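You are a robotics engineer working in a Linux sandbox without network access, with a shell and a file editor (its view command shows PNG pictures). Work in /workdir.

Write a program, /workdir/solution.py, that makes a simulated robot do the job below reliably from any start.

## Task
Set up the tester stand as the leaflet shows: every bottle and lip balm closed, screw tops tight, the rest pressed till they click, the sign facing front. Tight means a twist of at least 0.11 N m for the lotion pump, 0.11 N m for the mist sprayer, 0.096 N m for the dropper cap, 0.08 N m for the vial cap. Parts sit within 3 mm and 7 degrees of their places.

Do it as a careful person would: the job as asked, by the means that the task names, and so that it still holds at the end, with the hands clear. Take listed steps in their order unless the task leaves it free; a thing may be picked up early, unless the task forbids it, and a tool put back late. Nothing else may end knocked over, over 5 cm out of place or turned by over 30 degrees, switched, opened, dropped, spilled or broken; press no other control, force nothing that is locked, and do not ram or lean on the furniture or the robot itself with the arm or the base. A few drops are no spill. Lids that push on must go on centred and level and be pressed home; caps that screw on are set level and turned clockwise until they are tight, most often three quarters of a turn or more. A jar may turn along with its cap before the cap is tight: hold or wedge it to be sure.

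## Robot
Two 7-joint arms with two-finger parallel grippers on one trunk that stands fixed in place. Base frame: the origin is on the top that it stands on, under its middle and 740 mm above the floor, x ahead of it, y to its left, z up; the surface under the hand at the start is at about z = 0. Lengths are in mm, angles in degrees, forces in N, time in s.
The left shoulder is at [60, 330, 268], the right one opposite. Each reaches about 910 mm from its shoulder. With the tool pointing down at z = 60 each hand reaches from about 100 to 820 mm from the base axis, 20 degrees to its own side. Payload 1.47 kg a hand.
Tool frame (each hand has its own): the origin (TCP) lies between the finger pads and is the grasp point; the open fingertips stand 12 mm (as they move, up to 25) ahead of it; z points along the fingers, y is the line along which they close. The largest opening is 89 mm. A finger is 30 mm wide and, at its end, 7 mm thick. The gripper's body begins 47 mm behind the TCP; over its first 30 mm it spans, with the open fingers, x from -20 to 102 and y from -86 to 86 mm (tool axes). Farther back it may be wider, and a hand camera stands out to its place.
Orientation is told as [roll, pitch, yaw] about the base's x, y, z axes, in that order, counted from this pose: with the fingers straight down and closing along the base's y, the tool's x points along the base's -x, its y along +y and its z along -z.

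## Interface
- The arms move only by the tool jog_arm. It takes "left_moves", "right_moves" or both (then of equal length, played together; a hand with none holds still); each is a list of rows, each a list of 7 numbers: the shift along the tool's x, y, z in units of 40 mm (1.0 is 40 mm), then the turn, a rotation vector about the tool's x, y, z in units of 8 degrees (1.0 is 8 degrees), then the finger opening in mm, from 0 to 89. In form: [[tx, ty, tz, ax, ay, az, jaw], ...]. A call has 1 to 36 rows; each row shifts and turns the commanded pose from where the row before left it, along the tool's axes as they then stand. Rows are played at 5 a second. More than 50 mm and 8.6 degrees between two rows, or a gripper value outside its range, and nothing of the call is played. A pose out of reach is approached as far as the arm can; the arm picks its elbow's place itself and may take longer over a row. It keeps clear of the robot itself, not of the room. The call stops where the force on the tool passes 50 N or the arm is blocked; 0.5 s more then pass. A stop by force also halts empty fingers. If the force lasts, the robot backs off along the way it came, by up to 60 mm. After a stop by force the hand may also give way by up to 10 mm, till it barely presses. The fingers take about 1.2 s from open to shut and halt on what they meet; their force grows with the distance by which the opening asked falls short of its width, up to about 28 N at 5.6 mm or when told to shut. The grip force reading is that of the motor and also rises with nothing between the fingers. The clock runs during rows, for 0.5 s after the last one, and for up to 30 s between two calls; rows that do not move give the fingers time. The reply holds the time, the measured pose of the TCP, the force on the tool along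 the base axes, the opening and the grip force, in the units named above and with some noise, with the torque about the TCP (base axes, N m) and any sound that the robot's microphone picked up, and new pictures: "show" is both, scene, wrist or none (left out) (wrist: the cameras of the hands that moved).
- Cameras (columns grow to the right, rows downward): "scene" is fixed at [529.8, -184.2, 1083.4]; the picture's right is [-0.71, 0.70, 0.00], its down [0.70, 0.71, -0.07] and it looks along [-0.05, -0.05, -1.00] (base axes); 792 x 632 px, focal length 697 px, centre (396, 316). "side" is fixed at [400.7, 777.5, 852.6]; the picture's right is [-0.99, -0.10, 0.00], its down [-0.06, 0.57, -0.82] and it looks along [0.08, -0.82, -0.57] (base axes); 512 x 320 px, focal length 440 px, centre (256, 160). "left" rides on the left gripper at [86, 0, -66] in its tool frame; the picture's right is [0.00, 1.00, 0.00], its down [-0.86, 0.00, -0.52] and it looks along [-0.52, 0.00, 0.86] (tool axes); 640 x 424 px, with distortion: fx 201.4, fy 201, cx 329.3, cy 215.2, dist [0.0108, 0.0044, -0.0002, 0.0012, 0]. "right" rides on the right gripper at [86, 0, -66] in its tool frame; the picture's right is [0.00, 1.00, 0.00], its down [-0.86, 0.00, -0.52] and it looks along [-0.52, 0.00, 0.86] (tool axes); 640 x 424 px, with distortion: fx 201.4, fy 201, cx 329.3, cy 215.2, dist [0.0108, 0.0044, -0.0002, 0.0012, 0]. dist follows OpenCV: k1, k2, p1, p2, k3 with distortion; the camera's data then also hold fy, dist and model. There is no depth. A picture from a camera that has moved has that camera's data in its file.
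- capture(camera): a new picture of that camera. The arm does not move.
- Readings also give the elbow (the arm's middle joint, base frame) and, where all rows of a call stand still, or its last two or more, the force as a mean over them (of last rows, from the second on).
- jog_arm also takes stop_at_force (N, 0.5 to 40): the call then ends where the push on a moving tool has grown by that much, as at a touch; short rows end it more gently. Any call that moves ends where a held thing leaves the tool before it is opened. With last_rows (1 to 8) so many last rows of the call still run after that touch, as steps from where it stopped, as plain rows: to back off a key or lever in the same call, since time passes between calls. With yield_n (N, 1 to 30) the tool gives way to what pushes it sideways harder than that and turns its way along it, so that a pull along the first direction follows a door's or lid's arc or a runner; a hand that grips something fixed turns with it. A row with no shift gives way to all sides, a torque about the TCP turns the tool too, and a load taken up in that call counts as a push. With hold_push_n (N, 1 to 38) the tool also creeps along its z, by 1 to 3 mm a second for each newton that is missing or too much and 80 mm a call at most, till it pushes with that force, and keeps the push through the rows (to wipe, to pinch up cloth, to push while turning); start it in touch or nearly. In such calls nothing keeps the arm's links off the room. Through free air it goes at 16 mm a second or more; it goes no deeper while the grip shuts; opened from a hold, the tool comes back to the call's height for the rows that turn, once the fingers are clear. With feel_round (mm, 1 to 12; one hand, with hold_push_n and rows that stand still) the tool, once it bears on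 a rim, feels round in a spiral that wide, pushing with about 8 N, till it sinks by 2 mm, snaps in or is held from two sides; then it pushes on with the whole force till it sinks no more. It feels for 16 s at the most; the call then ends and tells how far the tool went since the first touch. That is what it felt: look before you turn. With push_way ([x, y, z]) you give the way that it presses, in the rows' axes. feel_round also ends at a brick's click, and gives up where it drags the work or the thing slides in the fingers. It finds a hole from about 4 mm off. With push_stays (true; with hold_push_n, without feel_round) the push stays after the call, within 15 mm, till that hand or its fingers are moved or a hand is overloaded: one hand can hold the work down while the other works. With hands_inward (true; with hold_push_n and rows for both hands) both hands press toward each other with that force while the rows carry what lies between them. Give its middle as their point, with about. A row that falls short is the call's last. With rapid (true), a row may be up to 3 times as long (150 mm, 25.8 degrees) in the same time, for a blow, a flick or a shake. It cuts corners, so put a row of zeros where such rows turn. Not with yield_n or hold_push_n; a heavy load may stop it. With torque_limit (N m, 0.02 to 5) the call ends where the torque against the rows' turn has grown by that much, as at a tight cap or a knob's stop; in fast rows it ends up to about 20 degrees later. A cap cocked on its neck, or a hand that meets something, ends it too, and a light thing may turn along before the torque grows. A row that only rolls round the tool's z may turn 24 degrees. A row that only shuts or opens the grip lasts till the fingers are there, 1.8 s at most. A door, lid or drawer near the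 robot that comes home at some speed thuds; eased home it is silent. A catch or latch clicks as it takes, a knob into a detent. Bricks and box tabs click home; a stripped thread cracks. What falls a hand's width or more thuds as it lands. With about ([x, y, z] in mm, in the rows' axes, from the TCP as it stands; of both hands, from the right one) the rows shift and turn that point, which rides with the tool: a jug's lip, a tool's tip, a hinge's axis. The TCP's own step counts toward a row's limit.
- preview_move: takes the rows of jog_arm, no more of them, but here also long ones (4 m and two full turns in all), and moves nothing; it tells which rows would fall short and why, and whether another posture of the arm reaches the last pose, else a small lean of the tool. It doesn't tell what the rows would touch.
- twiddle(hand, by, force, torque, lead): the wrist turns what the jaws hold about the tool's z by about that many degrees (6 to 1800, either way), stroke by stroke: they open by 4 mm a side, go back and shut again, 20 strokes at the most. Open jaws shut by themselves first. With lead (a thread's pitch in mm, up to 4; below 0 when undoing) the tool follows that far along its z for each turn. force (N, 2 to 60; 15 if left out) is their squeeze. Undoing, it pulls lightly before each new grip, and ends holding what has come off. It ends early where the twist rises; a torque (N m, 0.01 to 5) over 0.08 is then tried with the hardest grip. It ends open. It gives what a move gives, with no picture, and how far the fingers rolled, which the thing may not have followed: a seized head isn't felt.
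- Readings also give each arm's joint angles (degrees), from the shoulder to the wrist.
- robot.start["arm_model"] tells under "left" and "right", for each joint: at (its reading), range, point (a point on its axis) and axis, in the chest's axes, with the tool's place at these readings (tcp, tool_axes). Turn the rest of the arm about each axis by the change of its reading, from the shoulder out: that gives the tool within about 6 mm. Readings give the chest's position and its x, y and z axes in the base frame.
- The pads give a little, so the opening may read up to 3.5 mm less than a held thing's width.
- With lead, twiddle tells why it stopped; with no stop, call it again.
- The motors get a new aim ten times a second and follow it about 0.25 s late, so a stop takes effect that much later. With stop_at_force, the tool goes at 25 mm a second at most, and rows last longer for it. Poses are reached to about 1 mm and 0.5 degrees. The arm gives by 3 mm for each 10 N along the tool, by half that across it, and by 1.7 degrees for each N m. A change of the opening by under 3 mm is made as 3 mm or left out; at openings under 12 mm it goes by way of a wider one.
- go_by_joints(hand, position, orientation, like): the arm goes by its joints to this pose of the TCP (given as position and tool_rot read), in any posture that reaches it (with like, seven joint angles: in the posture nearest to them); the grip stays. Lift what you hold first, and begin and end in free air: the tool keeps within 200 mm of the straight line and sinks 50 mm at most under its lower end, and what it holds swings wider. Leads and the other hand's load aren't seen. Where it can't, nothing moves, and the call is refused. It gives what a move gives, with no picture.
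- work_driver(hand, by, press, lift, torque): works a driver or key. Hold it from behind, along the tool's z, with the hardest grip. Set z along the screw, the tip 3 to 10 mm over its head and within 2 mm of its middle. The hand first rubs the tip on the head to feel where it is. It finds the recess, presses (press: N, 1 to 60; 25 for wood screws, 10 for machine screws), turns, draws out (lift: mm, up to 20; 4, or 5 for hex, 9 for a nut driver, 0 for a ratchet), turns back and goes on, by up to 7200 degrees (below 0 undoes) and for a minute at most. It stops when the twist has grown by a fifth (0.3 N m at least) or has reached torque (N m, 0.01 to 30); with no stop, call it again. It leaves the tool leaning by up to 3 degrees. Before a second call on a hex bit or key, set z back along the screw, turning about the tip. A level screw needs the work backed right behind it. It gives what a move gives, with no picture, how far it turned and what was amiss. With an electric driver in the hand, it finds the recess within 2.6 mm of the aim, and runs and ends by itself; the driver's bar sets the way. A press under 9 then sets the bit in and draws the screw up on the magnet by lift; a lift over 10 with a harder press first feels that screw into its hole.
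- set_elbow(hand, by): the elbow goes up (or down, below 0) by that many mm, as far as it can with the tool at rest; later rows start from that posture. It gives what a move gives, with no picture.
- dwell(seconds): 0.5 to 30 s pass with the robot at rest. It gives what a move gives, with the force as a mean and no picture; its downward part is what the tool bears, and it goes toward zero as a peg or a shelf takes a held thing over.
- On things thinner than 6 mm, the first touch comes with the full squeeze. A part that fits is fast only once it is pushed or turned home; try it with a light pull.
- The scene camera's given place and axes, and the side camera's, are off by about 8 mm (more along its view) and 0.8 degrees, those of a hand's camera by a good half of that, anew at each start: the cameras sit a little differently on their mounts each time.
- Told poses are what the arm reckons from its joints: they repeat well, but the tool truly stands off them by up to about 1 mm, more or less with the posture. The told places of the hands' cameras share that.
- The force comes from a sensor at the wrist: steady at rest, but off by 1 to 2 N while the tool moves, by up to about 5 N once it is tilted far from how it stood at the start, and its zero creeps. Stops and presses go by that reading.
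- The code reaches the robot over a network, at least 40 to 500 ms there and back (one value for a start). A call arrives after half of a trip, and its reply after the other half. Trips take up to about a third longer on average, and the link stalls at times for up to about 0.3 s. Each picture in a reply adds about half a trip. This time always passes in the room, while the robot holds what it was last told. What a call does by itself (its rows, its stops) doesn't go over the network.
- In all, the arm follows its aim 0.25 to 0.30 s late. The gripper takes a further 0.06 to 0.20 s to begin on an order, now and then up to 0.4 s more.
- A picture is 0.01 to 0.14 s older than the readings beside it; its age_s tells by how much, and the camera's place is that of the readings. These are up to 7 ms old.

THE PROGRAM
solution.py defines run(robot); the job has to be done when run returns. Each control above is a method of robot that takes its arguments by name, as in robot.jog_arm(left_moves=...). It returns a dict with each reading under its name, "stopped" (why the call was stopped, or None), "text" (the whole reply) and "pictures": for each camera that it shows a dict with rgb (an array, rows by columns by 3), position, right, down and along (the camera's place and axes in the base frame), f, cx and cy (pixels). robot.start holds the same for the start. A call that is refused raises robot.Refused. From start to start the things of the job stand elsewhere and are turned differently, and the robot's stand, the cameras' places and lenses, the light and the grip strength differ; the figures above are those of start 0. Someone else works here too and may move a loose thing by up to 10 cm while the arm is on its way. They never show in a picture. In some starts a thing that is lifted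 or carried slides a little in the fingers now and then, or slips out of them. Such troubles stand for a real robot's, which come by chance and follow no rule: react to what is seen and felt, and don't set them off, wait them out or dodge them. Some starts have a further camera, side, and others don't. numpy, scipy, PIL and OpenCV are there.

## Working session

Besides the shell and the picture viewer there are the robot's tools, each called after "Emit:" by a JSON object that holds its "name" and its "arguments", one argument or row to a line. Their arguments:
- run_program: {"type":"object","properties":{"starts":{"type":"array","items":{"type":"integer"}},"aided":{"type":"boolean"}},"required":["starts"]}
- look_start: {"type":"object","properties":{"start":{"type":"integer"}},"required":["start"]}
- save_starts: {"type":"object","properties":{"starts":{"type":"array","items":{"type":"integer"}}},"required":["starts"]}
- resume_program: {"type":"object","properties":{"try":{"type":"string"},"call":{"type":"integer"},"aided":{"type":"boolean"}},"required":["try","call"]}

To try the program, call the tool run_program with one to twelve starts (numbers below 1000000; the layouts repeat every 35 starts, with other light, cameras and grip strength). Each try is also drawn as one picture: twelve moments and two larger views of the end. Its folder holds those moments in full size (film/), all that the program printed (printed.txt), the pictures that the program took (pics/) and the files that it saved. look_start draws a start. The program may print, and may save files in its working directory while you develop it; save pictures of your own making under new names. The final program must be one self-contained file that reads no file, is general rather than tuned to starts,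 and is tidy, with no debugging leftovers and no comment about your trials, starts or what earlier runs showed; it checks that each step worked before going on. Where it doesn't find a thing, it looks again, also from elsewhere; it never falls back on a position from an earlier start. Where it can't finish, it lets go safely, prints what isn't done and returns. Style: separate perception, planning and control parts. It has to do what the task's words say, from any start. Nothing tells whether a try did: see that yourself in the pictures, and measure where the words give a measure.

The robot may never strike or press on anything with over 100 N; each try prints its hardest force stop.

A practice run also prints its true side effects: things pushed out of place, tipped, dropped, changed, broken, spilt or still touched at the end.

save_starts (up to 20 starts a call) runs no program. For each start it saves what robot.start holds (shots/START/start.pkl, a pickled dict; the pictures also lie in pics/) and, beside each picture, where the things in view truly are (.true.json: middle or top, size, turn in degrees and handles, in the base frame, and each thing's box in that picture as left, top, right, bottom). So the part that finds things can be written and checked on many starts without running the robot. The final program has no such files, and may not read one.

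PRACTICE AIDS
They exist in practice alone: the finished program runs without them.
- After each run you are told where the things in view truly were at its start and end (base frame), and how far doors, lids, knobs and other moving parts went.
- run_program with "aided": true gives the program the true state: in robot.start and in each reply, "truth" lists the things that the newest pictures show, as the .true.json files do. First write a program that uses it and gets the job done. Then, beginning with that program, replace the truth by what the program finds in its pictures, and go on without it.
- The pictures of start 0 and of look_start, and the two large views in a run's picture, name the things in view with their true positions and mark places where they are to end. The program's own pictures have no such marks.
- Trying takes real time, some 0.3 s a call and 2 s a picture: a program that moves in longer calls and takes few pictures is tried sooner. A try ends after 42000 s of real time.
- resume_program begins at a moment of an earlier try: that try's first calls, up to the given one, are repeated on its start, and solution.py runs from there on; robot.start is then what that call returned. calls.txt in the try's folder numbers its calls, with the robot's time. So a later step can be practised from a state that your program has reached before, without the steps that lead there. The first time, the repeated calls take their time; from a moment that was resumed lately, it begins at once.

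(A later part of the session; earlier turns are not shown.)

```bash
cd /workdir/dev; cat src/d_vision.py src/d2_parts.py
```

```text
from c_things import *
# ======================================================================================================================
# PERCEPTION: pictures, what hides what, and edges
# ======================================================================================================================

LENS_SPREAD = np.array([4, 4, 6, 0.7, 0.7, 0.7, 0.7, 2, 2, 0.5])     # shift, turn, focal length %, centre, distortion %
FAINTEST_EDGE = 0.2


@dataclass
class Screens:
    """Things that block the view: boxes as (pose, low corner, high corner) and rods as (end, end, radius)."""

    boxes: list = field(default_factory=list)
    rods: list = field(default_factory=list)

    def __add__(self, other):
        return Screens(self.boxes + other.boxes, self.rods + other.rods)

    def hide(self, eye, points):
        """Which of the points cannot be seen from the eye."""
        sight = (points - eye).astype(np.float32)
        hidden = np.zeros(len(points), bool)
        for pose, low, high in self.boxes:
            start, pace = (eye - pose[:3, 3]) @ pose[:3, :3], 1 / (pose[:3, :3].T.astype(np.float32) @ sight.T + 1e-9)
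            a, b = (np.float32(corner - start)[:, None] * pace for corner in (low, high))
            hidden |= np.maximum(np.minimum(a, b).max(0), 0) < np.minimum(np.maximum(a, b).min(0), 1)
        square = np.sum(sight ** 2, 1)
        for a, b, radius in self.rods:
            axis, length = unit(b - a).astype(np.float32), np.linalg.norm(b - a)
            start = (eye - a).astype(np.float32)
            rise, level = sight @ axis + 1e-9, start @ axis
            across = start - level * axis
            flat = square - rise ** 2 + 1e-6
            closest = -(sight @ across) / flat
            half = np.sqrt(np.maximum(closest ** 2 - (across @ across - radius ** 2) / flat, 0))
            ends = -level / rise, (length - level) / rise
            hidden |= (np.maximum(np.maximum(closest - half, np.minimum(*ends)), 0)
                       < np.minimum(np.minimum(closest + half, np.maximum(*ends)), 1))
        return hidden


def hand_screens(tool, opening):
    tip, inner = fingertip(opening), opening / 2
    boxes = [(tool, (-26, -56, -140), (26, 56, -43))]
    for side in (tool, tool @ upright(np.zeros(3), 180.0)):
        boxes += [(side, (-17.5, inner - 0.7, tip - 60), (17.5, inner + 8.5, tip + 1.5)),
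                  (side, (-10, inner, tip - 45), (10, inner + 15, tip - 6)),
                  (side, (-16, inner, -90), (16, inner + 24, tip - 38)),
                  (side, (-16, inner, -90), (16, 57 + 0.42 * opening, tip - 50))]
    return Screens(boxes)


def arm_screens(arm, joints, with_hand):
    balls = np.vstack([arm.shoulder * [1, 1, 0], arm.balls(joints)[:None if with_hand else arm.WRIST_BALL]])
    return Screens(rods=[(a - 40 * unit(b - a), b + 40 * unit(b - a), 62) for a, b in zip(balls, balls[1:])])


def post_screens(world, margin):
    return Screens(rods=[(*carry(world.stand, [(x, y, 0), (x, y, top + margin)]), radius + margin)
                         for x, y, radius, _, top in POSTS])


def bench_screens(world, margin=-0.5, posts=True):
    """The stand and what stands fixed around it; by default a little smaller, so that its own edges count as seen."""
    x, y = STAND_HALF_LENGTH + margin, STAND_HALF_DEPTH + margin
    boxes = [(world.stand, (-x, -y, 0), (x, y, LOW_TOP + margin)),
             (world.stand, (-x, STAND_STEP - margin, 0), (x, y, HIGH_TOP + margin))]
    if world.leaflet is not None:
        board = world.leaflet @ make_pose(turn(0, LEAFLET_SLOPE), np.zeros(3))
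        boxes.append((board, (-LEAFLET_WIDTH / 2 - 8, -8, -12), (LEAFLET_WIDTH / 2 + 8, LEAFLET_HEIGHT + 8, 10)))
        boxes.append((world.leaflet, (-LEAFLET_WIDTH / 2 - 8, -8, -1), (LEAFLET_WIDTH / 2 + 8, 300, 3)))
    feet = [(foot, foot + UP * 20, 70) for foot in SHOULDER * [(1, 1, 0), (1, -1, 0)]]
    fixed = Screens(boxes, feet + [(np.zeros(3), UP * 800, 75)])
    return fixed + post_screens(world, margin) if posts else fixed


class View:
    """A picture with its camera. The lens holds corrections to the camera's data and is shared by its pictures."""

    def __init__(self, picture, lens=None, screens=None):
        self.rgb = np.ascontiguousarray(picture["rgb"], np.uint8)
        self.lens = np.zeros(len(LENS_SPREAD)) if lens is None else lens
        self.screens = screens or Screens()
        left, _, right = np.linalg.svd(np.transpose([picture["right"], picture["down"], picture["along"]]))
        self.told = make_pose(left @ right, picture["position"])
        self.focal = np.array([picture["f"], picture.get("fy", picture["f"])])
        self.centre = np.array([picture["cx"], picture["cy"]])
        self.distortion = np.array(picture.get("dist", np.zeros(5)), float)

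    def seen_from(self, frame, screens):
        """The same picture, with the camera's place given in another frame."""
        view = copy(self)
        view.told, view.screens = np.linalg.inv(frame) @ self.told, screens
        return view

    @property
    def eye(self):
        return carry(self.told, self.lens[:3])

    def project(self, points):
        """Pixel places of points; far outside the picture for what lies behind or beside the camera."""
        axes = self.told[:3, :3] @ cv2.Rodrigues(np.radians(self.lens[3:6]))[0]
        local = (points - self.eye.astype(points.dtype)) @ axes.astype(points.dtype)
        depth = np.maximum(local[..., 2], 1e-3)
        x, y = (local[..., 0] / depth).clip(-2.5, 2.5), (local[..., 1] / depth).clip(-2.5, 2.5)
        k1, k2, p1, p2, k3 = self.distortion.tolist()
        r = x * x + y * y
        gain = 1 + r * (k1 + float(self.lens[9]) / 100 + r * (k2 + r * k3))
        (fx, fy), (cx, cy) = (self.focal * (1 + self.lens[6] / 100)).tolist(), (self.centre + self.lens[7:9]).tolist()
        return np.stack([(x * gain + 2 * p1 * x * y + p2 * (r + 2 * x * x)) * fx + cx,
                         (y * gain + p1 * (r + 2 * y * y) + 2 * p2 * x * y) * fy + cy], -1)

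    def rays(self, pixels):
        """Directions in which the camera sees these pixels."""
        axes = self.told[:3, :3] @ cv2.Rodrigues(np.radians(self.lens[3:6]))[0]
        flat = bent = (pixels - self.centre - self.lens[7:9]) / (self.focal * (1 + self.lens[6] / 100))
        for _ in range(3):
            r = np.sum(flat ** 2, -1, keepdims=True)
            flat = bent / (1 + r * (self.distortion[0] + r * self.distortion[1]))
        return unit(flat @ axes[:, :2].T + axes[:, 2])

    def frames(self, pixels):
        rows, columns = self.rgb.shape[:2]
        return (pixels > 3).all(-1) & (pixels[..., 0] < columns - 4) & (pixels[..., 1] < rows - 4)

    def sees(self, points, screens=None):
        seen = self.frames(self.project(points))
        seen[seen] = ~(self.screens + (screens or Screens())).hide(self.eye, points[seen])
        return seen

    def tones(self):
        """Logarithms of the colours, in which light and shade only add a constant."""
        return np.log(self.rgb.astype(np.float32) + 12)


def sample(image, pixels, smooth=cv2.INTER_LINEAR):
    flat = pixels.reshape(-1, 2).astype(np.float32)
    padded = np.resize(flat, (len(flat) // 1024 + 1, 1024, 2)) if len(flat) else np.zeros((1, 1024, 2), np.float32)
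    values = cv2.remap(image, padded, None, smooth, borderMode=cv2.BORDER_REPLICATE)
    return values.reshape(-1, *image.shape[2:])[:len(flat)].reshape(pixels.shape[:-1] + image.shape[2:])


def warmth(view):
    """How much each pixel looks like bare wood, from -1 (grey or cold) to 1."""
    tones = cv2.blur(view.tones(), (3, 3))
    return np.clip((tones[..., 0] - tones[..., 2] - 0.36) / 0.12, -1, 1)


def find_edges(view, points, tangents, reach):
    """Looks across an outline, up to reach pixels each way, for the picture's edges.

    Returns for each point the pixel found, the normal of the outline there and the strength of the edge.
    """
    pixels = view.project(points)
    normals = unit(view.project(points + 0.2 * tangents) - pixels)[:, ::-1] * [-1, 1]
    offsets = np.arange(-reach - 1.0, reach + 1.01, 0.5)
    lines = pixels[:, None] + normals[:, None] * offsets[:, None]
    sideways = normals[:, None, ::-1] * [-0.8, 0.8]
    image = view.rgb.astype(np.float32)
    colours = sum(sample(image, lines + k * sideways, cv2.INTER_CUBIC) for k in (-2, -1, 0, 1, 2)) / 5
    colours = np.sqrt(np.maximum(colours, 0) + 20)
    slope, offsets = np.linalg.norm(colours[:, 2:] - colours[:, :-2], axis=2), offsets[1:-1]
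    peaks = (slope[:, 1:-1] >= slope[:, :-2]) & (slope[:, 1:-1] > slope[:, 2:])
    score = peaks * np.sqrt(slope[:, 1:-1]) * np.exp(-0.5 * (offsets[1:-1] / reach) ** 2)
    rows, best = np.arange(len(points)), score.argmax(1) + 1
    before, peak, after = (slope[rows, best + k] for k in (-1, 0, 1))
    shift = offsets[best] + 0.25 * (before - after) / np.minimum(before - 2 * peak + after, -1e-6)
    return pixels + normals * shift[:, None], normals, peak * (score.max(1) > 0)


def match_edges(view, pose, points, tangents, reach, faintest):
    """Pairs the points of an outline, given in the frame of a pose, with the edges that the view shows near them."""
    pixels, normals, strength = find_edges(view, carry(pose, points), tangents @ pose[:3, :3].T, reach)
    clear = strength > faintest
    return view, points[clear], pixels[clear], normals[clear]


def misfit(matches, pose):
    """By how many pixels the matched outline misses its edges at that pose."""
    return np.concatenate([np.zeros(0)] + [np.sum((view.project(carry(pose, points)) - pixels) * normals, 1)
                                           for view, points, pixels, normals in matches])


def circle_outline(centre, radius, count):
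    spokes = ring(1.0, 0.0, count)
    return centre + radius * spokes, np.cross(UP, spokes)


def line_outline(a, b, spacing):
    a, b = np.array(a, float), np.array(b, float)
    count = max(int(np.linalg.norm(b - a) / spacing), 2)
    share = (np.arange(count)[:, None] + 0.7) / (count + 0.4)
    return a + share * (b - a), np.tile(unit(b - a), (count, 1))


def rectangle_outline(x0, x1, y0, y1, z, spacing):
    corners = [(x0, y0, z), (x1, y0, z), (x1, y1, z), (x0, y1, z)]
    return joined([line_outline(corners[i - 1], corners[i], spacing) for i in range(4)])


def joined(outlines):
    return tuple(np.concatenate(part) for part in zip(*outlines))


def settle(residuals, start, scale, priors, rounds=3):
    """Robust least squares by Gauss-Newton steps. Returns the values found and their information matrix.

    residuals(x) are distances in pixels; those well beyond scale count little. priors(x) are plain residuals.
    """
    x = np.array(start, float)
    for _ in range(rounds):
        errors = residuals(x)
        weights = 1 / (1 + (errors / scale) ** 2) / scale

        def stacked(at):
            return np.r_[residuals(at) * weights, priors(at)]

        here = np.r_[errors * weights, priors(x)]
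        jacobian = np.transpose([(stacked(x + step) - here) / 1e-3 for step in np.eye(len(x)) * 1e-3])
        information = jacobian.T @ jacobian
        x -= np.linalg.solve(information + 1e-9 * np.eye(len(x)), jacobian.T @ here)
    return x, information


# ======================================================================================================================
# PERCEPTION: the stand, the cameras' own errors and the leaflet
# ======================================================================================================================


def spot_stand(views):
    """The stand's rough pose, from the pattern of wooden stand, grey mat and wooden bench."""
    cell = 6.0
    ground = sheet(-402, 1302, -1200, 600, MAT_TOP, cell)
    total, count = np.zeros(len(ground), np.float32), np.full(len(ground), 0.3, np.float32)
    for view in views:
        seen = view.sees(ground) & (np.linalg.norm(ground - view.eye, axis=1) < 3 * view.eye[2])
        total[seen] += sample(warmth(view), view.project(ground[seen]))
        count += seen
    ground = ground.reshape(-1, len(np.unique(ground[:, 0])), 3)
    wood = np.pad((total / count).reshape(ground.shape[:2]), 75)
    grid = sheet(-450, 450, -450, 450, 0, cell).reshape(151, 151, 3)

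    def match(heading):
        local = grid @ turn(2, heading)
        beyond_mat = outside(local, MAT)
        on_stand = (np.abs(local[..., :2]) < (STAND_HALF_LENGTH, STAND_HALF_DEPTH)).all(-1)
        pattern = np.select([on_stand, beyond_mat < 0, beyond_mat < 45], [2.0, -1.0, 1.5], 0.0).astype(np.float32)
        _, score, _, (column, row) = cv2.minMaxLoc(cv2.matchTemplate(wood, pattern, cv2.TM_CCORR))
        return score / np.abs(pattern).sum(), heading, ground[row, column] * [1, 1, 0]

    rough = max(map(match, np.arange(0.0, 360, 5)), key=lambda found: found[0])[1]
    score, heading, origin = max(map(match, rough + np.arange(-4, 4.1, 0.5)), key=lambda found: found[0])
    return upright(origin, heading) if score > 0.25 else None


@lru_cache(maxsize=None)
def stand_outline():
    """Points and tangents on the sharp edges of stand and mat, in the stand's frame."""
    x, y = STAND_HALF_LENGTH, STAND_HALF_DEPTH
    edges = [rectangle_outline(*MAT, MAT_TOP, 14), rectangle_outline(-x, x, STAND_STEP, y, HIGH_TOP, 7),
             rectangle_outline(-x, x, -y, STAND_STEP, LOW_TOP, 7),
             rectangle_outline(-SLOT_HALF_LENGTH, SLOT_HALF_LENGTH, SLOT_ROW - SLOT_HALF_WIDTH,
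                               SLOT_ROW + SLOT_HALF_WIDTH, HIGH_TOP, 7)]
    for name, radius in HOLES.items():
        across, row, _ = KINDS[name].home
        edges.append(circle_outline((across, row, HIGH_TOP if row > STAND_STEP else LOW_TOP), radius, 20))
        if row < STAND_STEP:
            edges.append(rectangle_outline(across - 14.1, across + 14.1, -71.6, -61.4, LOW_TOP, 4))
    edges += [circle_outline((across, row, top), bore, 12) for across, row, _, bore, top in POSTS[2:]]
    return joined(edges)


@lru_cache(maxsize=None)
def finger_outline():
    """Points and tangents, in the tool frame, on the outline that the wide open fingers show to the hand's camera."""
    tip = fingertip(WIDEST)
    lines = [((16, 51.3, tip - 17), (16, 51.3, tip - 3)), ((-16, 45.25, tip - 33), (-16, 45.25, tip - 6)),
             ((-9, 45.05, tip), (10, 45.05, tip)), ((16, 47.5, tip - 1.8), (16, 50.8, tip - 1.8))]
    return joined([line_outline(*np.array(line) * [1, side, 1], np.linalg.norm(np.subtract(*line)) / 6.1)
                   for line in lines for side in (-1, 1)])


def moved(pose, change):
    """A pose after a shift (x, y, z) and a turn about the vertical."""
    return make_pose(turn(2, change[3]) @ pose[:3, :3], pose[:3, 3] + change[:3])


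def fit_stand(views, stand, screens, spread=(3, 3, 0.7, 0.5), reaches=(2.5, 1.5), lenses=(), finger_views=()):
    """Fits the stand's pose, and the given lenses in place, to the edges in the pictures.

    finger_views, given in the tool frame, tie the lenses to the fingers.
    Returns the pose and the share of the stand's edges in view that lie where it puts them.
    """
    points, tangents = stand_outline()
    spreads = np.concatenate([spread, *[LENS_SPREAD for _ in lenses]])
    x = np.concatenate([np.zeros(4), *lenses])

    def adopt(values):
        for i, lens in enumerate(lenses):
            lens[:] = values[4:].reshape(len(lenses), -1)[i]
        return moved(stand, values[:4])

    def residuals(values):
        pose = adopt(values)
        return np.concatenate([misfit(matches, pose), misfit(fingers, np.eye(4))])

    for reach in reaches:
        pose, matches, looked = adopt(x), [], 0
        placed, hidden = carry(pose, points), screens + bench_screens(World(pose))
        for view in views:
            seen = view.sees(placed, hidden) & (np.linalg.norm(placed - view.eye, axis=1) < 480)
            matches.append(match_edges(view, pose, points[seen], tangents[seen], reach, 0.3))
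            looked += seen.sum()
        fingers = [match_edges(view, np.eye(4), *finger_outline(), reach, 1.0) for view in finger_views if reach < 5]
        x, _ = settle(residuals, x, 0.3 * reach, lambda values: 3 * values / spreads)
    return adopt(x), np.sum(np.abs(misfit(matches, adopt(x))) < 0.7) / max(looked, 40)


def find_board(views, maps, stand, width, height, slope, start, searches):
    """The pose (the middle of its lower edge) of a board that is low in the maps and has high values around it.

    Its lower edge counts if it leans, else its upper edge. searches: (spans, spacings, step across the edge), from
    coarse to fine, for its place along the stand's x and y and its heading.
    """
    half, level, low, high = (width / 2, 0, 0, 150) if slope < 90 else (width / 2, height, 55, height)
    edges = [((-half, level), (half, level), (0, -1 if level else 1)),
             ((-half, low), (-half, high), (1, 0)), ((half, low), (half, high), (-1, 0))]
    rims = [line_outline((*a, 3), (*b, 3), width / 30)[0] for a, b, _ in edges]
    inward = np.vstack([np.tile((*way, 0), (len(rim), 1)) for rim, (_, _, way) in zip(rims, edges)])

    def scores(poses, step):
        total = np.zeros(len(poses))
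        for sign in (1, -1):
            points = carry(poses.astype(np.float32), (np.vstack(rims) + sign * step * inward) @ turn(0, slope).T)
            for view, values in zip(views, maps):
                seen = view.sees(points.reshape(-1, 3)).reshape(points.shape[:2])
                total -= sign * (sample(values, view.project(points)) * seen).sum(1)
        return total

    best, rest = np.array([*start, 0.0]), UP * MAT_TOP * (slope == 90)
    for spans, spacings, step in searches:
        tries = best + np.stack(np.meshgrid(*[steps(-a, a, b) for a, b in zip(spans, spacings)]), -1).reshape(-1, 3)
        score = scores(stand @ upright(tries * [1, 1, 0] + rest, tries[:, 2]), step)
        best = tries[score.argmax()]
    return stand @ upright(best * [1, 1, 0] + rest, best[2]) if score.max() > 25 else None


def find_leaflet(views, stand):
    """The leaflet's pose, from where its pale sheet hides the wooden bench; None if it is not seen."""
    return find_board(views, [warmth(view) for view in views], stand, LEAFLET_WIDTH, LEAFLET_HEIGHT, LEAFLET_SLOPE,
                      (0, 230), [((200, 100, 21), (16, 8, 3), 9), ((16, 8, 3), (2, 2, 0.75), 3)])


def find_sign(views, stand):
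    """The pose of the sign where it stands behind the stand, from its pink face; None if it is not seen."""
    not_pink = [np.clip((0.03 - cv2.blur(view.tones(), (3, 3)) @ np.float32([1, -2, 1])) / 0.05, -1, 1) for view in views]
    return find_board(views, not_pink, stand, KINDS["sign"].length, KINDS["sign"].height, 90, (0, 150),
                      [((110, 72, 40), (11, 8, 8), 8), ((11, 8, 8), (2, 2, 1.5), 3)])
from d_vision import *
# ======================================================================================================================
# PERCEPTION: the exact pose of a part, from its edges
# ======================================================================================================================


def part_screens(kind, pose, shrink=0.0):
    if kind.length:
        return Screens([(pose, (-kind.length / 2 + shrink, -kind.width / 2 + shrink, shrink),
                         (kind.length / 2 - shrink, kind.width / 2 - shrink, kind.height - shrink))])
    return Screens(rods=[(*carry(pose, [UP * (z0 + shrink), UP * (z1 - shrink)]), min(r0, r1) - shrink)
                         for (z0, r0), (z1, r1) in zip(kind.profile, kind.profile[1:]) if z1 - z0 > 1.5])


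def part_outline(kind, pose, eye, spacing):
    """Points and tangents, in the part's frame, on the edges that it shows to a camera at eye."""
    eye = carry(np.linalg.inv(pose), eye)
    if kind.length:
        half, face = kind.length / 2, np.sign(eye[1]) * kind.width / 2
        sides = [line_outline((x, face, 14), (x, face, kind.height), 3 * spacing) for x in (-half, half)]
        ends = [line_outline((x, -1, kind.height), (x, 1, kind.height), spacing / 3) for x in (-half, half)]
        return joined([*sides, *ends, rectangle_outline(-half, half, -face, face, kind.height, 3 * spacing)])
    edges = [circle_outline(UP * z, radius, int(2 * np.pi * radius / spacing) + 4) for z, radius in kind.rims]
    for (z0, r0), (z1, r1) in zip(kind.profile, kind.profile[1:]):
        cosine = (r0 + (r1 - r0) * (eye[2] - z0) / (z1 - z0)) / np.hypot(*eye[:2]) if z1 - z0 > 2 else 1
        if abs(cosine) < 0.98:
            spokes = direction(azimuth(eye) + np.degrees(np.arccos(cosine)) * np.array([-1, 1]))
            edges += [line_outline(spoke * r0 + UP * z0, spoke * r1 + UP * z1, spacing) for spoke in spokes]
    points, tangents = joined(edges)
    shown = ~part_screens(kind, np.eye(4), 0.3).hide(eye, points)
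    return points[shown], tangents[shown]


def nudged(kind, pose, change):
    """A part's pose after a shift and a turn (a rotation vector in degrees) about its middle, along its own axes."""
    middle = UP * kind.middle
    axes = cv2.Rodrigues(np.radians(change[3:]))[0]
    return pose @ make_pose(axes, middle + change[:3] - axes @ middle)


@dataclass
class Fit:
    pose: np.ndarray
    share: float                                 # of the edges in view that lie where the pose puts them
    count: int                                   # of edge points in view
    doubt: float                                 # standard error of the part's middle, mm


def fit_part(views, kind, pose, screens, spread, reaches=(3.0, 2.0, 1.3)):
    """Fits a part's pose to the edges in the pictures. Spread tells how far it may be off, along its own axes."""
    x, information = np.zeros(6), np.diag(1 / np.square(spread))

    def residuals(change):
        return misfit(matches, nudged(kind, pose, change))

    for reach in reaches:
        now, matches, looked = nudged(kind, pose, x), [], 0
        for view in views:
            pixel = np.linalg.norm(view.eye - carry(now, UP * kind.middle)) / view.focal[0]
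            points, tangents = part_outline(kind, now, view.eye, 2 * pixel)
            seen = view.sees(carry(now, points), screens)
            matches.append(match_edges(view, now, points[seen], tangents[seen], reach, FAINTEST_EDGE))
            looked += seen.sum()
        x, information = settle(residuals, x, 0.4 * reach, lambda change: 2 * change / spread, rounds=2)
    doubt = 2 * np.sqrt(np.linalg.eigvalsh(np.linalg.inv(information)[:3, :3])[-1])
    return Fit(nudged(kind, pose, x), np.sum(np.abs(residuals(x)) < 0.7) / max(looked, 1), looked, doubt)


def best_fit(views, kind, pose, screens, spread, changes):
    """Fits a part from several changes of a pose, and returns the fit that most edges agree with."""
    fits = [fit_part(views, kind, nudged(kind, pose, np.array(change, float)), screens, spread) for change in changes]
    return max(fits, key=lambda fit: fit.share)


def world_screens(world, *without):
    """Everything on the bench but the named parts."""
    return sum((part_screens(KINDS[name], pose) for name, pose in world.others(*without)), bench_screens(world))
```

```bash
cd /workdir/dev; cat src/d3_search.py src/d4_judge.py
```

```text
from d2_parts import *
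# ======================================================================================================================
# PERCEPTION: finding parts by their colours
# ======================================================================================================================

# Brightness and its spread; red and blue; their spread along and across that hue. See shades().
PAINTS = {"white": (0.2, 0.26, 0.05, -0.02, 0.024, 0.016), "clear": (0.16, 0.13, 0.005, -0.003, 0.022, 0.015),
          "silver": (-0.05, 0.34, 0.05, -0.005, 0.05, 0.035), "black": (-0.95, 0.3, 0.045, 0.01, 0.04, 0.035),
          "gold": (-0.2, 0.36, 0.24, -0.41, 0.14, 0.04), "amber": (-0.8, 0.28, 0.42, -0.22, 0.17, 0.08),
          "teal": (-0.33, 0.26, -0.48, 0.03, 0.13, 0.03), "blue": (-0.88, 0.28, -0.11, 0.45, 0.14, 0.045),
          "pink": (-0.38, 0.24, 0.48, -0.05, 0.09, 0.035), "yellow": (-0.12, 0.22, 0.19, -0.72, 0.18, 0.04),
          "green": (-0.16, 0.22, -0.15, -0.54, 0.13, 0.04), "purple": (-0.54, 0.3, 0.29, 0.39, 0.12, 0.045)}
SLANTS = 6                                       # directions of edges that are told apart
LAYERS = [*PAINTS, *["edge"] * SLANTS, "in view"]
EDGE = LAYERS.index("edge")
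INSIDE, AROUND = 80, 36
GREYS = ("white", "clear", "silver")
SEE_THROUGH = {"clear": 0.12, "silver": 0.1, "amber": 0.6}           # the share of the ground's hue that a paint takes on
# The same for the mat, the bench and the robot's mat.
GROUNDS = np.float32([(0.0, 0.035, 0.002, 0.0, 0.012, 0.012), (0.0, 0.05, 0.24, -0.31, 0.04, 0.02),
                      (-0.39, 0.05, 0.01, 0.03, 0.018, 0.018)])


def bell(values, middle, spread):
    return np.exp(-0.5 * np.minimum(((values - middle) / spread) ** 2, 60)) / (2.507 * spread)


def hue_density(colours, red, blue, lengthwise, across):
    c, s = unit([red, blue]).tolist()
    return (bell(colours[1] * c + colours[2] * s, red * c + blue * s, lengthwise)
            * bell(colours[2] * c - colours[1] * s, 0.0, across))


def edge_frame(slant):
    """For a small square of pixels, their distances along and across an edge in one of the SLANTS directions."""
    return np.tensordot(turn(2, -180 * slant / SLANTS)[:2, :2], np.indices((17, 17))[::-1] - 8, 1)


def edge_filter(slant):
    """Gives the height of a sharp step in that direction, and nothing for an even slope."""
    lengthwise, across = edge_frame(slant)
    narrow, wide = (across * bell(across, 0, width) * bell(lengthwise, 0, 2.0) for width in (1.0, 2.8))
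    kernel = narrow / np.sum(narrow * across) - wide / np.sum(wide * across)
    return np.float32(kernel / np.sum(kernel * np.clip(across / 2.5, -0.5, 0.5)))


def backdrop(view, world):
    """What each pixel would show without the parts.

    Returns how far (mm) it lies outside each of the GROUNDS, whether it shows a post, and whether anything else.
    """
    rows, columns = view.rgb.shape[:2]
    rays = view.rays(np.stack(np.meshgrid(np.arange(0.5, columns, 2), np.arange(0.5, rows, 2)), -1)).reshape(-1, 3)
    on_mat, on_bench = (view.eye + rays * ((view.eye[2] - z) / np.maximum(-rays[:, 2], 0.1))[:, None]
                        for z in world.stand[2, 3] + np.array([MAT_TOP, 0]))
    local = np.linalg.inv(world.stand)
    off_mat = outside(carry(local, on_mat), MAT)
    off_robot_mat = outside(on_bench @ world.stand[:3, :3], ROBOT_MAT)
    covered = ((view.screens + bench_screens(world, 1.5, posts=False)).hide(view.eye, on_mat)
               | (outside(carry(local, on_mat), MAT_PRINT) < 0) | (outside(carry(local, on_bench), BENCH) > -3))
    layers = (off_mat, -np.minimum(off_mat, off_robot_mat), off_robot_mat,
              post_screens(world, 1.0).hide(view.eye, on_mat), covered)
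    layers = np.stack([cv2.resize(np.float32(a).reshape(rows // 2, -1), (columns, rows)) for a in layers])
    return layers[:3], layers[3] > 0.2, layers[4] > 0.2


def shades(view, ground, bare):
    """Each pixel's colour as (brightness, red, blue) in logarithms, and that of the ground around it.

    Brightness counts from that of the mat in the same light, and red and blue from the mat's grey, so that neither
    shadows nor the camera's colour cast matter. ground tells which of the GROUNDS lies behind a pixel, and bare whether
    nothing known covers it.
    """
    red, green, blue = np.log(cv2.GaussianBlur(view.rgb, (3, 3), 0.7).astype(np.float32) + 12).transpose(2, 0, 1)
    own, plain = np.stack([green, red - green, blue - green]), GROUNDS[:, [0, 2, 3]][ground].transpose(2, 0, 1)
    sampled = bare & (ground == 0) if np.sum(bare & (ground == 0)) > 2000 else bare
    own[1:] -= np.median((own - plain)[1:, sampled], axis=1)[:, None, None]
    light = (own - plain).transpose(1, 2, 0)
    usable = np.float32(bare & (np.hypot(light[..., 1], light[..., 2]) < 0.04 + 0.06 * (ground > 0)))[..., None]
    window = int(np.clip(30 * view.focal[0] / view.eye[2], 10, 50)) * 2 + 1
    spread = cv2.blur(cv2.blur(np.dstack([light * usable, usable]), (window, window)), (window, window))
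    filled = np.where(usable, light, spread[..., :3] / (spread[..., 3:] + 1e-4))
    offset, scale = np.float32([3.2, -0.25, -0.25]), np.float32([100, 500, 500])
    light = cv2.medianBlur(((filled - offset) * scale + 0.5).clip(0, 255).astype(np.uint8), window) / scale + offset
    own[0] -= light[..., 0]
    return own, light[..., 1:].transpose(2, 0, 1)


@lru_cache(maxsize=None)
def sprite(kind, standing):
    """What a part shows from directions 0, 10 ... 180 degrees off its axis, the eye being on the side of its x.

    Returns, for each direction, points counted from its middle, their layers of evidence and the area shown. The points
    are INSIDE ones on its face, then AROUND ones on its outline and as many just beyond it. Of a clear cover that stands
    on end only the closed end catches the light.
    """
    skin = kind.skin(0.6)
    if kind.clear and standing:
        skin = skin[skin[:, 2] > kind.height - 0.1]
    levels, names = zip(*kind.paints)
    paint = np.array([LAYERS.index(name) for name in names])[np.searchsorted(levels, skin[:, 2] - 1e-6)]
    if names == ("silver",):
        paint[(skin[:, 2] == kind.mouth[0]) & (np.hypot(*skin[:, :2].T) < kind.mouth[1])] = LAYERS.index("black")
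    points, layers, areas = [], [], []
    for slant in range(0, 181, 10):
        local = (skin - UP * kind.middle) @ turn(1, slant)
        order = np.argsort(-local[:, 2])
        shown = order[np.unique(np.round(local[order, :2]) @ [1000, 1], return_index=True)[1]]
        shape = np.zeros((200, 200), np.uint8)
        shape[tuple(np.round(local[shown, 1::-1] + 100).astype(int).T)] = 1
        chosen = [evenly(shown, INSIDE)]
        flat = [local[chosen[0], :2]]
        for size in (1, 7):
            grown = cv2.dilate(shape, cv2.getStructuringElement(cv2.MORPH_ELLIPSE, (size, size)))
            contours, _ = cv2.findContours(grown, cv2.RETR_EXTERNAL, cv2.CHAIN_APPROX_NONE)
            flat.append(evenly(np.vstack(contours)[:, 0], AROUND) - 100.0)
            chosen.append(shown[np.linalg.norm(flat[-1][:, None] - local[shown, :2], axis=2).argmin(1)])
        points.append(np.c_[np.vstack(flat), local[np.concatenate(chosen), 2]] @ turn(1, slant).T)
        layers.append(np.r_[paint[chosen[0]], [EDGE] * AROUND, paint[chosen[2]]])
        areas.append(len(shown))
    return np.float32(points), np.array(layers), np.float32(areas)


def evenly(items, count):
    return items[((np.arange(count) + 0.5) * len(items) / count).astype(int)]


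class Evidence:
    """For each paint, how much likelier each pixel of a view shows it than the bare bench: log odds, in tenths."""

    def __init__(self, view, world):
        self.view = view
        off_grounds, post, covered = backdrop(view, world)
        ground = off_grounds.argmin(0)
        own, tint = shades(view, ground, ~covered & ~post)
        hues, bare = own - np.concatenate([0 * tint[:1], tint]), 1.0
        for off, (level, spread, *hue) in zip(off_grounds, GROUNDS.tolist()):
            shaded = bell(own[0], level - 0.15, 0.2) * (own[0] < level)
            bare += (off < 6) * (0.8 * bell(own[0], level, spread) + 0.25 * shaded) * hue_density(hues, *hue)
        self.odds = np.full((len(LAYERS), *ground.shape), 10, np.int8)
        plain = GROUNDS[:, [0, 2, 3]][ground].transpose(2, 0, 1)
        for layer, (name, paint) in zip(self.odds, PAINTS.items()):
            pure, at_edge = (bell(c[0], *paint[:2]) * hue_density(c - SEE_THROUGH.get(name, 0) * plain, *paint[2:])
                             for c in (own, own + 0.7 * (own - plain)))
            layer[:] = 10 * np.log((0.8 * pure + 0.5 * at_edge) / bare + 0.06)
            layer[post] = 0 if name in GREYS else np.maximum(layer[post], 0)
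        for slant, layer in enumerate(self.odds[EDGE:-1]):
            step = np.sqrt(sum(cv2.filter2D(channel, -1, edge_filter(slant)) ** 2 for channel in own))
            grain = [np.median(step[::4, ::4][(ground == k)[::4, ::4]]) if np.any(ground[::4, ::4] == k) else 0
                     for k in range(len(GROUNDS))]
            crest = step / cv2.dilate(step + 1e-6, np.uint8(np.abs(edge_frame(slant)[0, 5:-5, 5:-5]) < 0.6))
            layer[:] = np.clip(20 * np.log(step / (2.4 * np.float32(grain)[ground] + 0.012) + 0.1), -15, 25)
            layer[:] = np.minimum(layer, np.clip(90 * (crest - 0.62), -5, 25))
        self.odds[EDGE:-1, cv2.dilate(np.uint8(post), np.ones((3, 3))) > 0] = 0
        covered[[0, -1]] = covered[:, [0, -1]] = True
        self.odds[:, covered] = 0

    def look_up(self, layers, pixels):
        _, rows, columns = self.odds.shape
        pixels = (pixels + 0.5).astype(np.int32)
        return self.odds[layers, pixels[..., 1].clip(0, rows - 1), pixels[..., 0].clip(0, columns - 1)]

    def weight(self, points):
        return np.minimum((250 / np.linalg.norm(points - self.view.eye, axis=-1)) ** 2, 2)

    def explain(self, kind, pose):
        """Takes the pixels that a part covers out of the search."""
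        if kind.length:
            pieces = [box(-kind.length / 2 - 4, kind.length / 2 + 4, -7, 7, 0, kind.height + 4, 30)]
        else:
            pieces = [np.vstack([ring(r0 + 1.5, z0 - 1.5, 12), ring(r1 + 1.5, z1 + 1.5, 12)])
                      for (z0, r0), (z1, r1) in zip(kind.profile, kind.profile[1:])]
        covered = np.zeros(self.odds.shape[1:], np.uint8)
        for piece in pieces:
            pixels = self.view.project(carry(pose, piece))
            if self.view.frames(pixels).any():
                cv2.fillConvexPoly(covered, cv2.convexHull((pixels + 0.5).astype(np.int32)), 1)
        self.odds[:, covered > 0] = 0

    def support(self, kind, middles, axes, in_view=False):
        """Log odds times area for parts at these middles and axes; or, with in_view, just the area that can be seen."""
        points, layers, areas = sprite(kind, bool(abs(axes[0, 2]) > 0.95))
        toward = unit(self.view.eye - middles)
        cosine = np.sum(toward * axes, -1, keepdims=True)
        row = np.round(np.degrees(np.arccos(cosine[:, 0].clip(-1, 1))) / 10).astype(int)
        side = unit(toward - cosine * axes + [1e-4, 2e-4, 0])
        frame = np.stack([side, np.cross(axes, side), axes], 1).astype(np.float32)
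        pixels, layers = self.view.project(np.float32(middles[:, None]) + points[row] @ frame), layers[row]
        rim = pixels[:, INSIDE:-AROUND]
        slants = azimuth(np.roll(rim, 1, 1) - np.roll(rim, -1, 1)) * SLANTS / 180
        layers[:, INSIDE:-AROUND] += np.round(slants).astype(int) % SLANTS
        odds = self.look_up(-1 if in_view else layers, pixels)
        odds[:, -AROUND:] = np.maximum(odds[:, -AROUND:], 0)
        face, outline, spill = (part.mean(1) / 10 for part in np.split(odds, [INSIDE, INSIDE + AROUND], axis=1))
        colour, doubt = face - spill, np.maximum(face - spill - 2 * np.maximum(outline, 0), 0)
        mean = face if in_view else colour - 0.7 * doubt + 1.3 * outline
        return mean * areas[row] * self.weight(middles)


@dataclass
class Sighting:
    kind: Kind
    middle: np.ndarray
    axis: np.ndarray
    score: float
    area: float

    @property
    def pose(self):
        return along(self.middle - self.axis * self.kind.middle, self.axis)

    def overlaps(self, other):
        """Whether the two would have to fill the same space."""
        cores = [carry(s.pose, [UP * z for z in steps(min(6, s.kind.middle), s.kind.height - 6, 4)]) for s in (self, other)]
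        radii = [np.interp(steps(min(6, s.kind.middle), s.kind.height - 6, 4), *np.transpose(s.kind.profile))
                 for s in (self, other)]
        return (np.linalg.norm(cores[0][:, None] - cores[1], axis=2) < 0.7 * (radii[0][:, None] + radii[1])).any()

    @property
    def worth(self):
        """Its rank among rivals: by score and cleanness, and lower for a squat part on its side, which is rare."""
        rare = self.kind.height < self.kind.width and abs(self.axis[2]) < 0.95
        return self.score * abs(self.score) / max(self.area, 1) * (0.5 if rare else 1)

    @property
    def in_view(self):
        return self.area > 0.35 * sprite(self.kind, abs(self.axis[2]) > 0.95)[2].min()

    @property
    def plausible(self):
        """Whether enough of it was seen, and that clearly enough, to believe in it."""
        return self.in_view and self.score > 0.6 * self.area


class Search:
    """Looks for parts in several views of one region, the surest first; what one part explains, no other may claim."""

    CELL = 2.5

    def __init__(self, views, world, known, centre=None, radius=np.inf):
        self.world, self.evidence = world, [Evidence(view, world) for view in views]
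        for name, pose in known:
            self.explain(KINDS[name], pose)
        x0, x1, y0, y1 = BENCH
        if centre is not None:
            x, y, _ = carry(np.linalg.inv(world.stand), centre)
            x0, x1, y0, y1 = x - radius, x + radius, y - radius, y + radius
        grid = sheet(x0, x1, y0, y1, 0, self.CELL)
        self.grid = carry(world.stand, grid).reshape(len(np.unique(grid[:, 1])), -1, 3).astype(np.float32)
        self.grid[..., 2] = world.ground(self.grid)

    def explain(self, kind, pose):
        for evidence in self.evidence:
            evidence.explain(kind, pose)

    def support(self, kind, middles, axes, in_view=False):
        middles, axes = (a.reshape(-1, 3) for a in np.broadcast_arrays(middles, axes))
        return sum(evidence.support(kind, middles, axes, in_view) for evidence in self.evidence)

    def sighting(self, kind, middle, axis):
        return Sighting(kind, middle, axis, *[self.support(kind, middle, axis, in_view)[0] for in_view in (False, True)])

    def blots(self, paint, height, size, round_top=False):
        """The few spots on the ground above which, at that height, a patch of paint of about that size shows best."""
        points = self.grid + np.float32(UP * height)

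        face = outline = 0
        for evidence in self.evidence:
            pixels, weight = evidence.view.project(points), np.float32(evidence.weight(points))
            face += weight * evidence.look_up(LAYERS.index(paint), pixels)
            if round_top:
                outline += weight * np.max([evidence.look_up(EDGE + k, pixels) for k in range(SLANTS)], 0)
        total = cv2.GaussianBlur(face, (0, 0), size / 4 / self.CELL)
        if round_top:
            hoop = bell(np.hypot(*np.indices((19, 19)) - 9) * self.CELL, size / 2, 1.0)
            outline = cv2.filter2D(outline, -1, hoop / hoop.sum())
            total = np.minimum(0.5 * total, np.maximum(outline, 0)) + outline
        peaks = np.flatnonzero((total == cv2.dilate(total, np.ones((9, 9)))) & (total != 0))
        return self.grid.reshape(-1, 3)[peaks[np.argsort(-total.ravel()[peaks])[:8]]].astype(float)

    def guesses(self, kind):
        """Rough (middle, axis) pairs, for all the ways in which the part can rest."""
        radius, tries = max(r for _, r in kind.profile), []
        headings = direction(np.arange(0.0, 360, 12))
        for (low, _), (high, paint) in zip([(0, ""), *kind.paints], kind.paints):
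            size = 2 * np.interp(steps(low + 0.2, high, 2), *np.transpose(kind.profile)).max()
            if high - low > 10 and size > 9:
                slides = (kind.middle - steps(low + size / 3, max(high - size / 3, low + size / 3), 4))[:, None, None]
                tries += [(spot + UP * radius + slides * headings, headings) for spot in self.blots(paint, radius, size)]
        paint = next(name for level, name in kind.paints if level >= kind.middle)
        ends = [(kind.middle, UP)] * kind.stands + [(kind.height - kind.middle, -UP)] * (paint in GREYS[1:])
        for height, axis in ends:
            showing = height + axis[2] * (kind.height - kind.middle) * kind.clear
            tries += [(spot + sheet(-4, 4, -4, 4, height, 2), axis)
                      for spot in self.blots(paint, showing, kind.width, kind.clear)]
        if kind.profile[0][1] < 5.5:
            tries += [(carry(self.world.stand, (x, y, MAT_TOP + 3 + kind.middle)), UP) for x, y, *_ in POSTS[:4]]
        found = []
        for middles, axes in tries:
            middles, axes = (a.reshape(-1, 3) for a in np.broadcast_arrays(middles, axes))
            score = self.support(kind, middles, axes)
            found.append((score.max(), middles[score.argmax()], axes[score.argmax()]))
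        return [guess[1:] for guess in sorted(found, key=lambda guess: -guess[0])[:7] if guess[0] > 0]

    def climb(self, kind, middle, axis):
        """Improves a guess by small steps. A lying part may also be raised or pitched a little, at a price."""
        lying = abs(axis[2]) < 0.95
        x = np.r_[middle, azimuth(axis), 90 - angle_between(axis, UP)]
        level = np.r_[self.world.ground(middle) + max(r for _, r in kind.profile), 0] if lying else x[[2, 4]]
        moves = np.diag([1, 1, 0.7, 140 / kind.height, 100 / kind.height])[[0, 1, 2, 3, 4] if lying else [0, 1]]
        moves = np.vstack([0 * moves[:1], moves, -moves])
        for size in (3.0, 1.5, 0.75):
            for _ in range(6):
                tried = x + size * moves
                score = self.support(kind, tried[:, :3], direction(tried[:, 3], tried[:, 4]))
                best = np.argmax(score - np.abs(score) * (np.abs(tried[:, [2, 4]] - level) @ [0.008, 0.002]))
                x = tried[best]
                if best == 0:
                    break
        return self.sighting(kind, x[:3], direction(x[3], x[4]))

    def sightings(self, kind):
        found = [self.climb(kind, *guess) for guess in self.guesses(kind)]
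        lying = [s for s in found if abs(s.axis[2]) < 0.95 and kind.height < 70]
        return found + [self.climb(kind, s.middle + s.axis * (kind.height - 2 * kind.middle), -s.axis) for s in lying]

    def find(self, names):
        """The sightings of as many of these parts as can be seen."""
        found = {}
        while len(found) < len(names):
            hopefuls = [s for name in names if name not in found for s in self.sightings(KINDS[name]) if s.plausible]
            sure = []
            for hopeful in share_out(hopefuls):
                now = self.sighting(hopeful.kind, hopeful.middle, hopeful.axis)
                if now.plausible and now.score > 0.75 * hopeful.score:
                    sure.append(now)
                    self.explain(now.kind, now.pose)
            if not sure:
                break
            found.update({s.kind.name: s for s in sure})
        return found


def share_out(sightings):
    """At most one sighting for each part and each spot, chosen so that they score most together; the best first."""
    spots, names, table = [], sorted({s.kind.name for s in sightings}), {}
    for s in sorted(sightings, key=lambda s: -s.worth):
        spot = next((i for i, first in enumerate(spots) if first.overlaps(s)), len(spots))
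        spots += [s] * (spot == len(spots))
        table.setdefault((names.index(s.kind.name), spot), s)
    worth = np.zeros((len(names), len(spots)))
    for place, s in table.items():
        worth[place] = s.worth
    chosen = [table[place] for place in zip(*linear_sum_assignment(worth, maximize=True)) if place in table]
    return sorted(chosen, key=lambda s: -s.worth)
from d3_search import *
# ======================================================================================================================
# PERCEPTION: keeping track of the parts
# ======================================================================================================================

# How far a pose may be off, along and about the part's own axes; the x of a lying part is upright.
STANDING_SPREAD = np.array([3, 3, 0.8, 0.5, 0.5, 0.1])
LYING_SPREAD = np.array([2, 3, 3, 6, 6, 0.1])
SIGN_SPREAD = np.array([3, 3, 0.8, 1.5, 0.3, 2])
SEATED_SPREAD = np.array([1.5, 1.5, 0.8, 1, 1, 0.1])
HELD_SPREAD = np.array([1.5, 1, 1.5, 1, 2, 0.3])


def is_lying(pose):
    return abs(pose[2, 2]) < 0.95


def spread_of(kind, pose):
    return SIGN_SPREAD if kind.length else LYING_SPREAD if is_lying(pose) else STANDING_SPREAD


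def flipped(kind, pose):
    """The pose of a part that fills the same space the other way round."""
    return along(carry(pose, UP * kind.height), -pose[:3, 2])


def shade_of_end(views, kind, pose, screens):
    """How bright the end face at a part's foot looks beside its side; None if no view shows that end."""
    found = []
    face = carry(pose, np.vstack([ring(radius, 0, 10) for radius in (2, 4.5)]))
    for view in views:
        if angle_between(view.eye - pose[:3, 3], -pose[:3, 2]) < 72 and view.sees(face, screens).mean() > 0.7:
            side = view.project(carry(pose, kind.skin(3)))
            green = view.tones()[..., 1]
            found.append(np.median(sample(green, view.project(face))) - np.percentile(sample(green, side), 70))
    return np.mean(found) if found else None


def mouth_to_foot(views, kind, pose, screens):
    """The pose of a shiny cap, turned round if need be so that its foot is the end that shows a dark bore."""
    poses = [pose, flipped(kind, pose)]
    tones = [shade_of_end(views, kind, each, screens) for each in poses]
    return poses[int(np.argmin([-0.55 if tone is None else tone for tone in tones]))]


def exact_pose(views, world, sighting):
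    """A sighted part's pose from its edges, with the question settled which end is which."""
    kind, pose = sighting.kind, sighting.pose
    screens, spread = world_screens(world, kind.name), spread_of(kind, pose)
    if not is_lying(pose):
        return fit_part(views, kind, pose, screens, spread).pose
    pitches = [(0, 0, 0, 0, angle, 0) for angle in ((0, -20, 20) if kind.height < 35 else (0,))]
    fit = best_fit(views, kind, pose, screens, spread, pitches)
    if kind.clear:
        reverse = kind.name in world.parts and world.parts[kind.name][:3, 2] @ fit.pose[:3, 2] < 0
        return flipped(kind, fit.pose) if reverse else fit.pose
    if kind.paints[0][1] == "silver":
        return mouth_to_foot(views, kind, fit.pose, screens)
    if kind.height < 35:
        rival = best_fit(views, kind, flipped(kind, pose), screens, spread, pitches)
        fit = max(fit, rival, key=lambda each: each.share)
    return fit.pose


def take_stock(views, world, wanted=(), centre=None, radius=np.inf):
    """Brings the poses of the loose parts up to date, and searches afresh for the wanted ones and the missing ones."""
    loose = [name for name in KINDS if name not in world.seated and name != "sign"]
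    search = Search(views, world, world.others(*loose), centre, radius)
    found, unsure = {}, [name for name in loose if name in world.parts and name not in wanted]
    for _ in range(2):
        for name in unsure:
            sighting = search.climb(KINDS[name], world.middle(name), world.parts[name][:3, 2])
            if sighting.plausible:
                found[name] = sighting
                search.explain(sighting.kind, sighting.pose)
        unsure = [name for name in unsure if name not in found]
    for name in unsure:
        there = search.sighting(KINDS[name], world.middle(name), world.parts[name][:3, 2])
        if there.area > 2 * sprite(there.kind, False)[2].min() and there.score < 0:
            world.missing.add(name)
    moved_away = {name: sighting for name, sighting in found.items() if sighting.score > 1.5 * sighting.area
                  and np.linalg.norm(sighting.middle - world.middle(name)) > 5}
    fresh = search.find([name for name in loose if name in (*wanted, *world.missing) and name not in found])
    fresh = {name: s for name, s in fresh.items() if name in wanted or s.score > 1.5 * s.area}
    world.missing = (world.missing | set(wanted)) - {*found, *fresh}
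    world.parts.update({name: sighting.pose for name, sighting in fresh.items() if name not in world.parts})
    for name, sighting in {**moved_away, **fresh}.items():
        world.parts[name] = exact_pose(views, world, sighting)


def sign_pose(views, world, pose):
    """The sign's pose from its edges, or None if it is not about where it was thought to be."""
    fit = best_fit(views, KINDS["sign"], pose, world_screens(world, "sign"), SIGN_SPREAD,
                   [(0, y, 0, 0, 0, 0) for y in (0, -2.5, 2.5)])
    return fit.pose if fit.share > 0.4 else None


def between_jaws(kind, local):
    """How a part, given in the tool frame, lies once the jaws have centred it."""
    middle, axis = carry(local, UP * kind.middle) * [1, 0, 1], unit(local[:3, 2] * [1, 0, 1])
    across = np.array([0, np.sign(local[1, 1]) if kind.length else 1.0, 0])
    return make_pose(np.c_[np.cross(across, axis), across, axis], middle - axis * kind.middle)


def fit_hold(views, kind, hold, spread=HELD_SPREAD):
    """Fits a held part's pose to views in the tool frame. If it is not as thought, it may have slid or swung."""
    fit = fit_part(views, kind, hold, Screens(), spread)
    if fit.share < 0.6 and not kind.length:
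        slips = [(x, 0, z, 0, lean, 0) for x in (-4, 0, 4) for z in (-8, -4, 0, 4, 8) for lean in (-10, 0, 10)]
        rival = best_fit(views, kind, hold, Screens(), HELD_SPREAD * 2, slips)
        fit = rival if rival.share > fit.share + 0.15 else fit
    return fit


def fit_seated(views, world, name):
    """Fits the pose of a part in the stand, together with what it sits on."""
    names, raised = [name], 0.0 if name in world.closed else KINDS[name].travel
    while KINDS[names[-1]].on:
        names.append(KINDS[names[-1]].on)
    fit = fit_part(views, stack(name, raised), world.parts[name], world_screens(world, *names), SEATED_SPREAD)
    return replace(fit, pose=make_pose(world.stand[:3, :3], fit.pose[:3, 3]) if KINDS[name].length == 0 else fit.pose)
```

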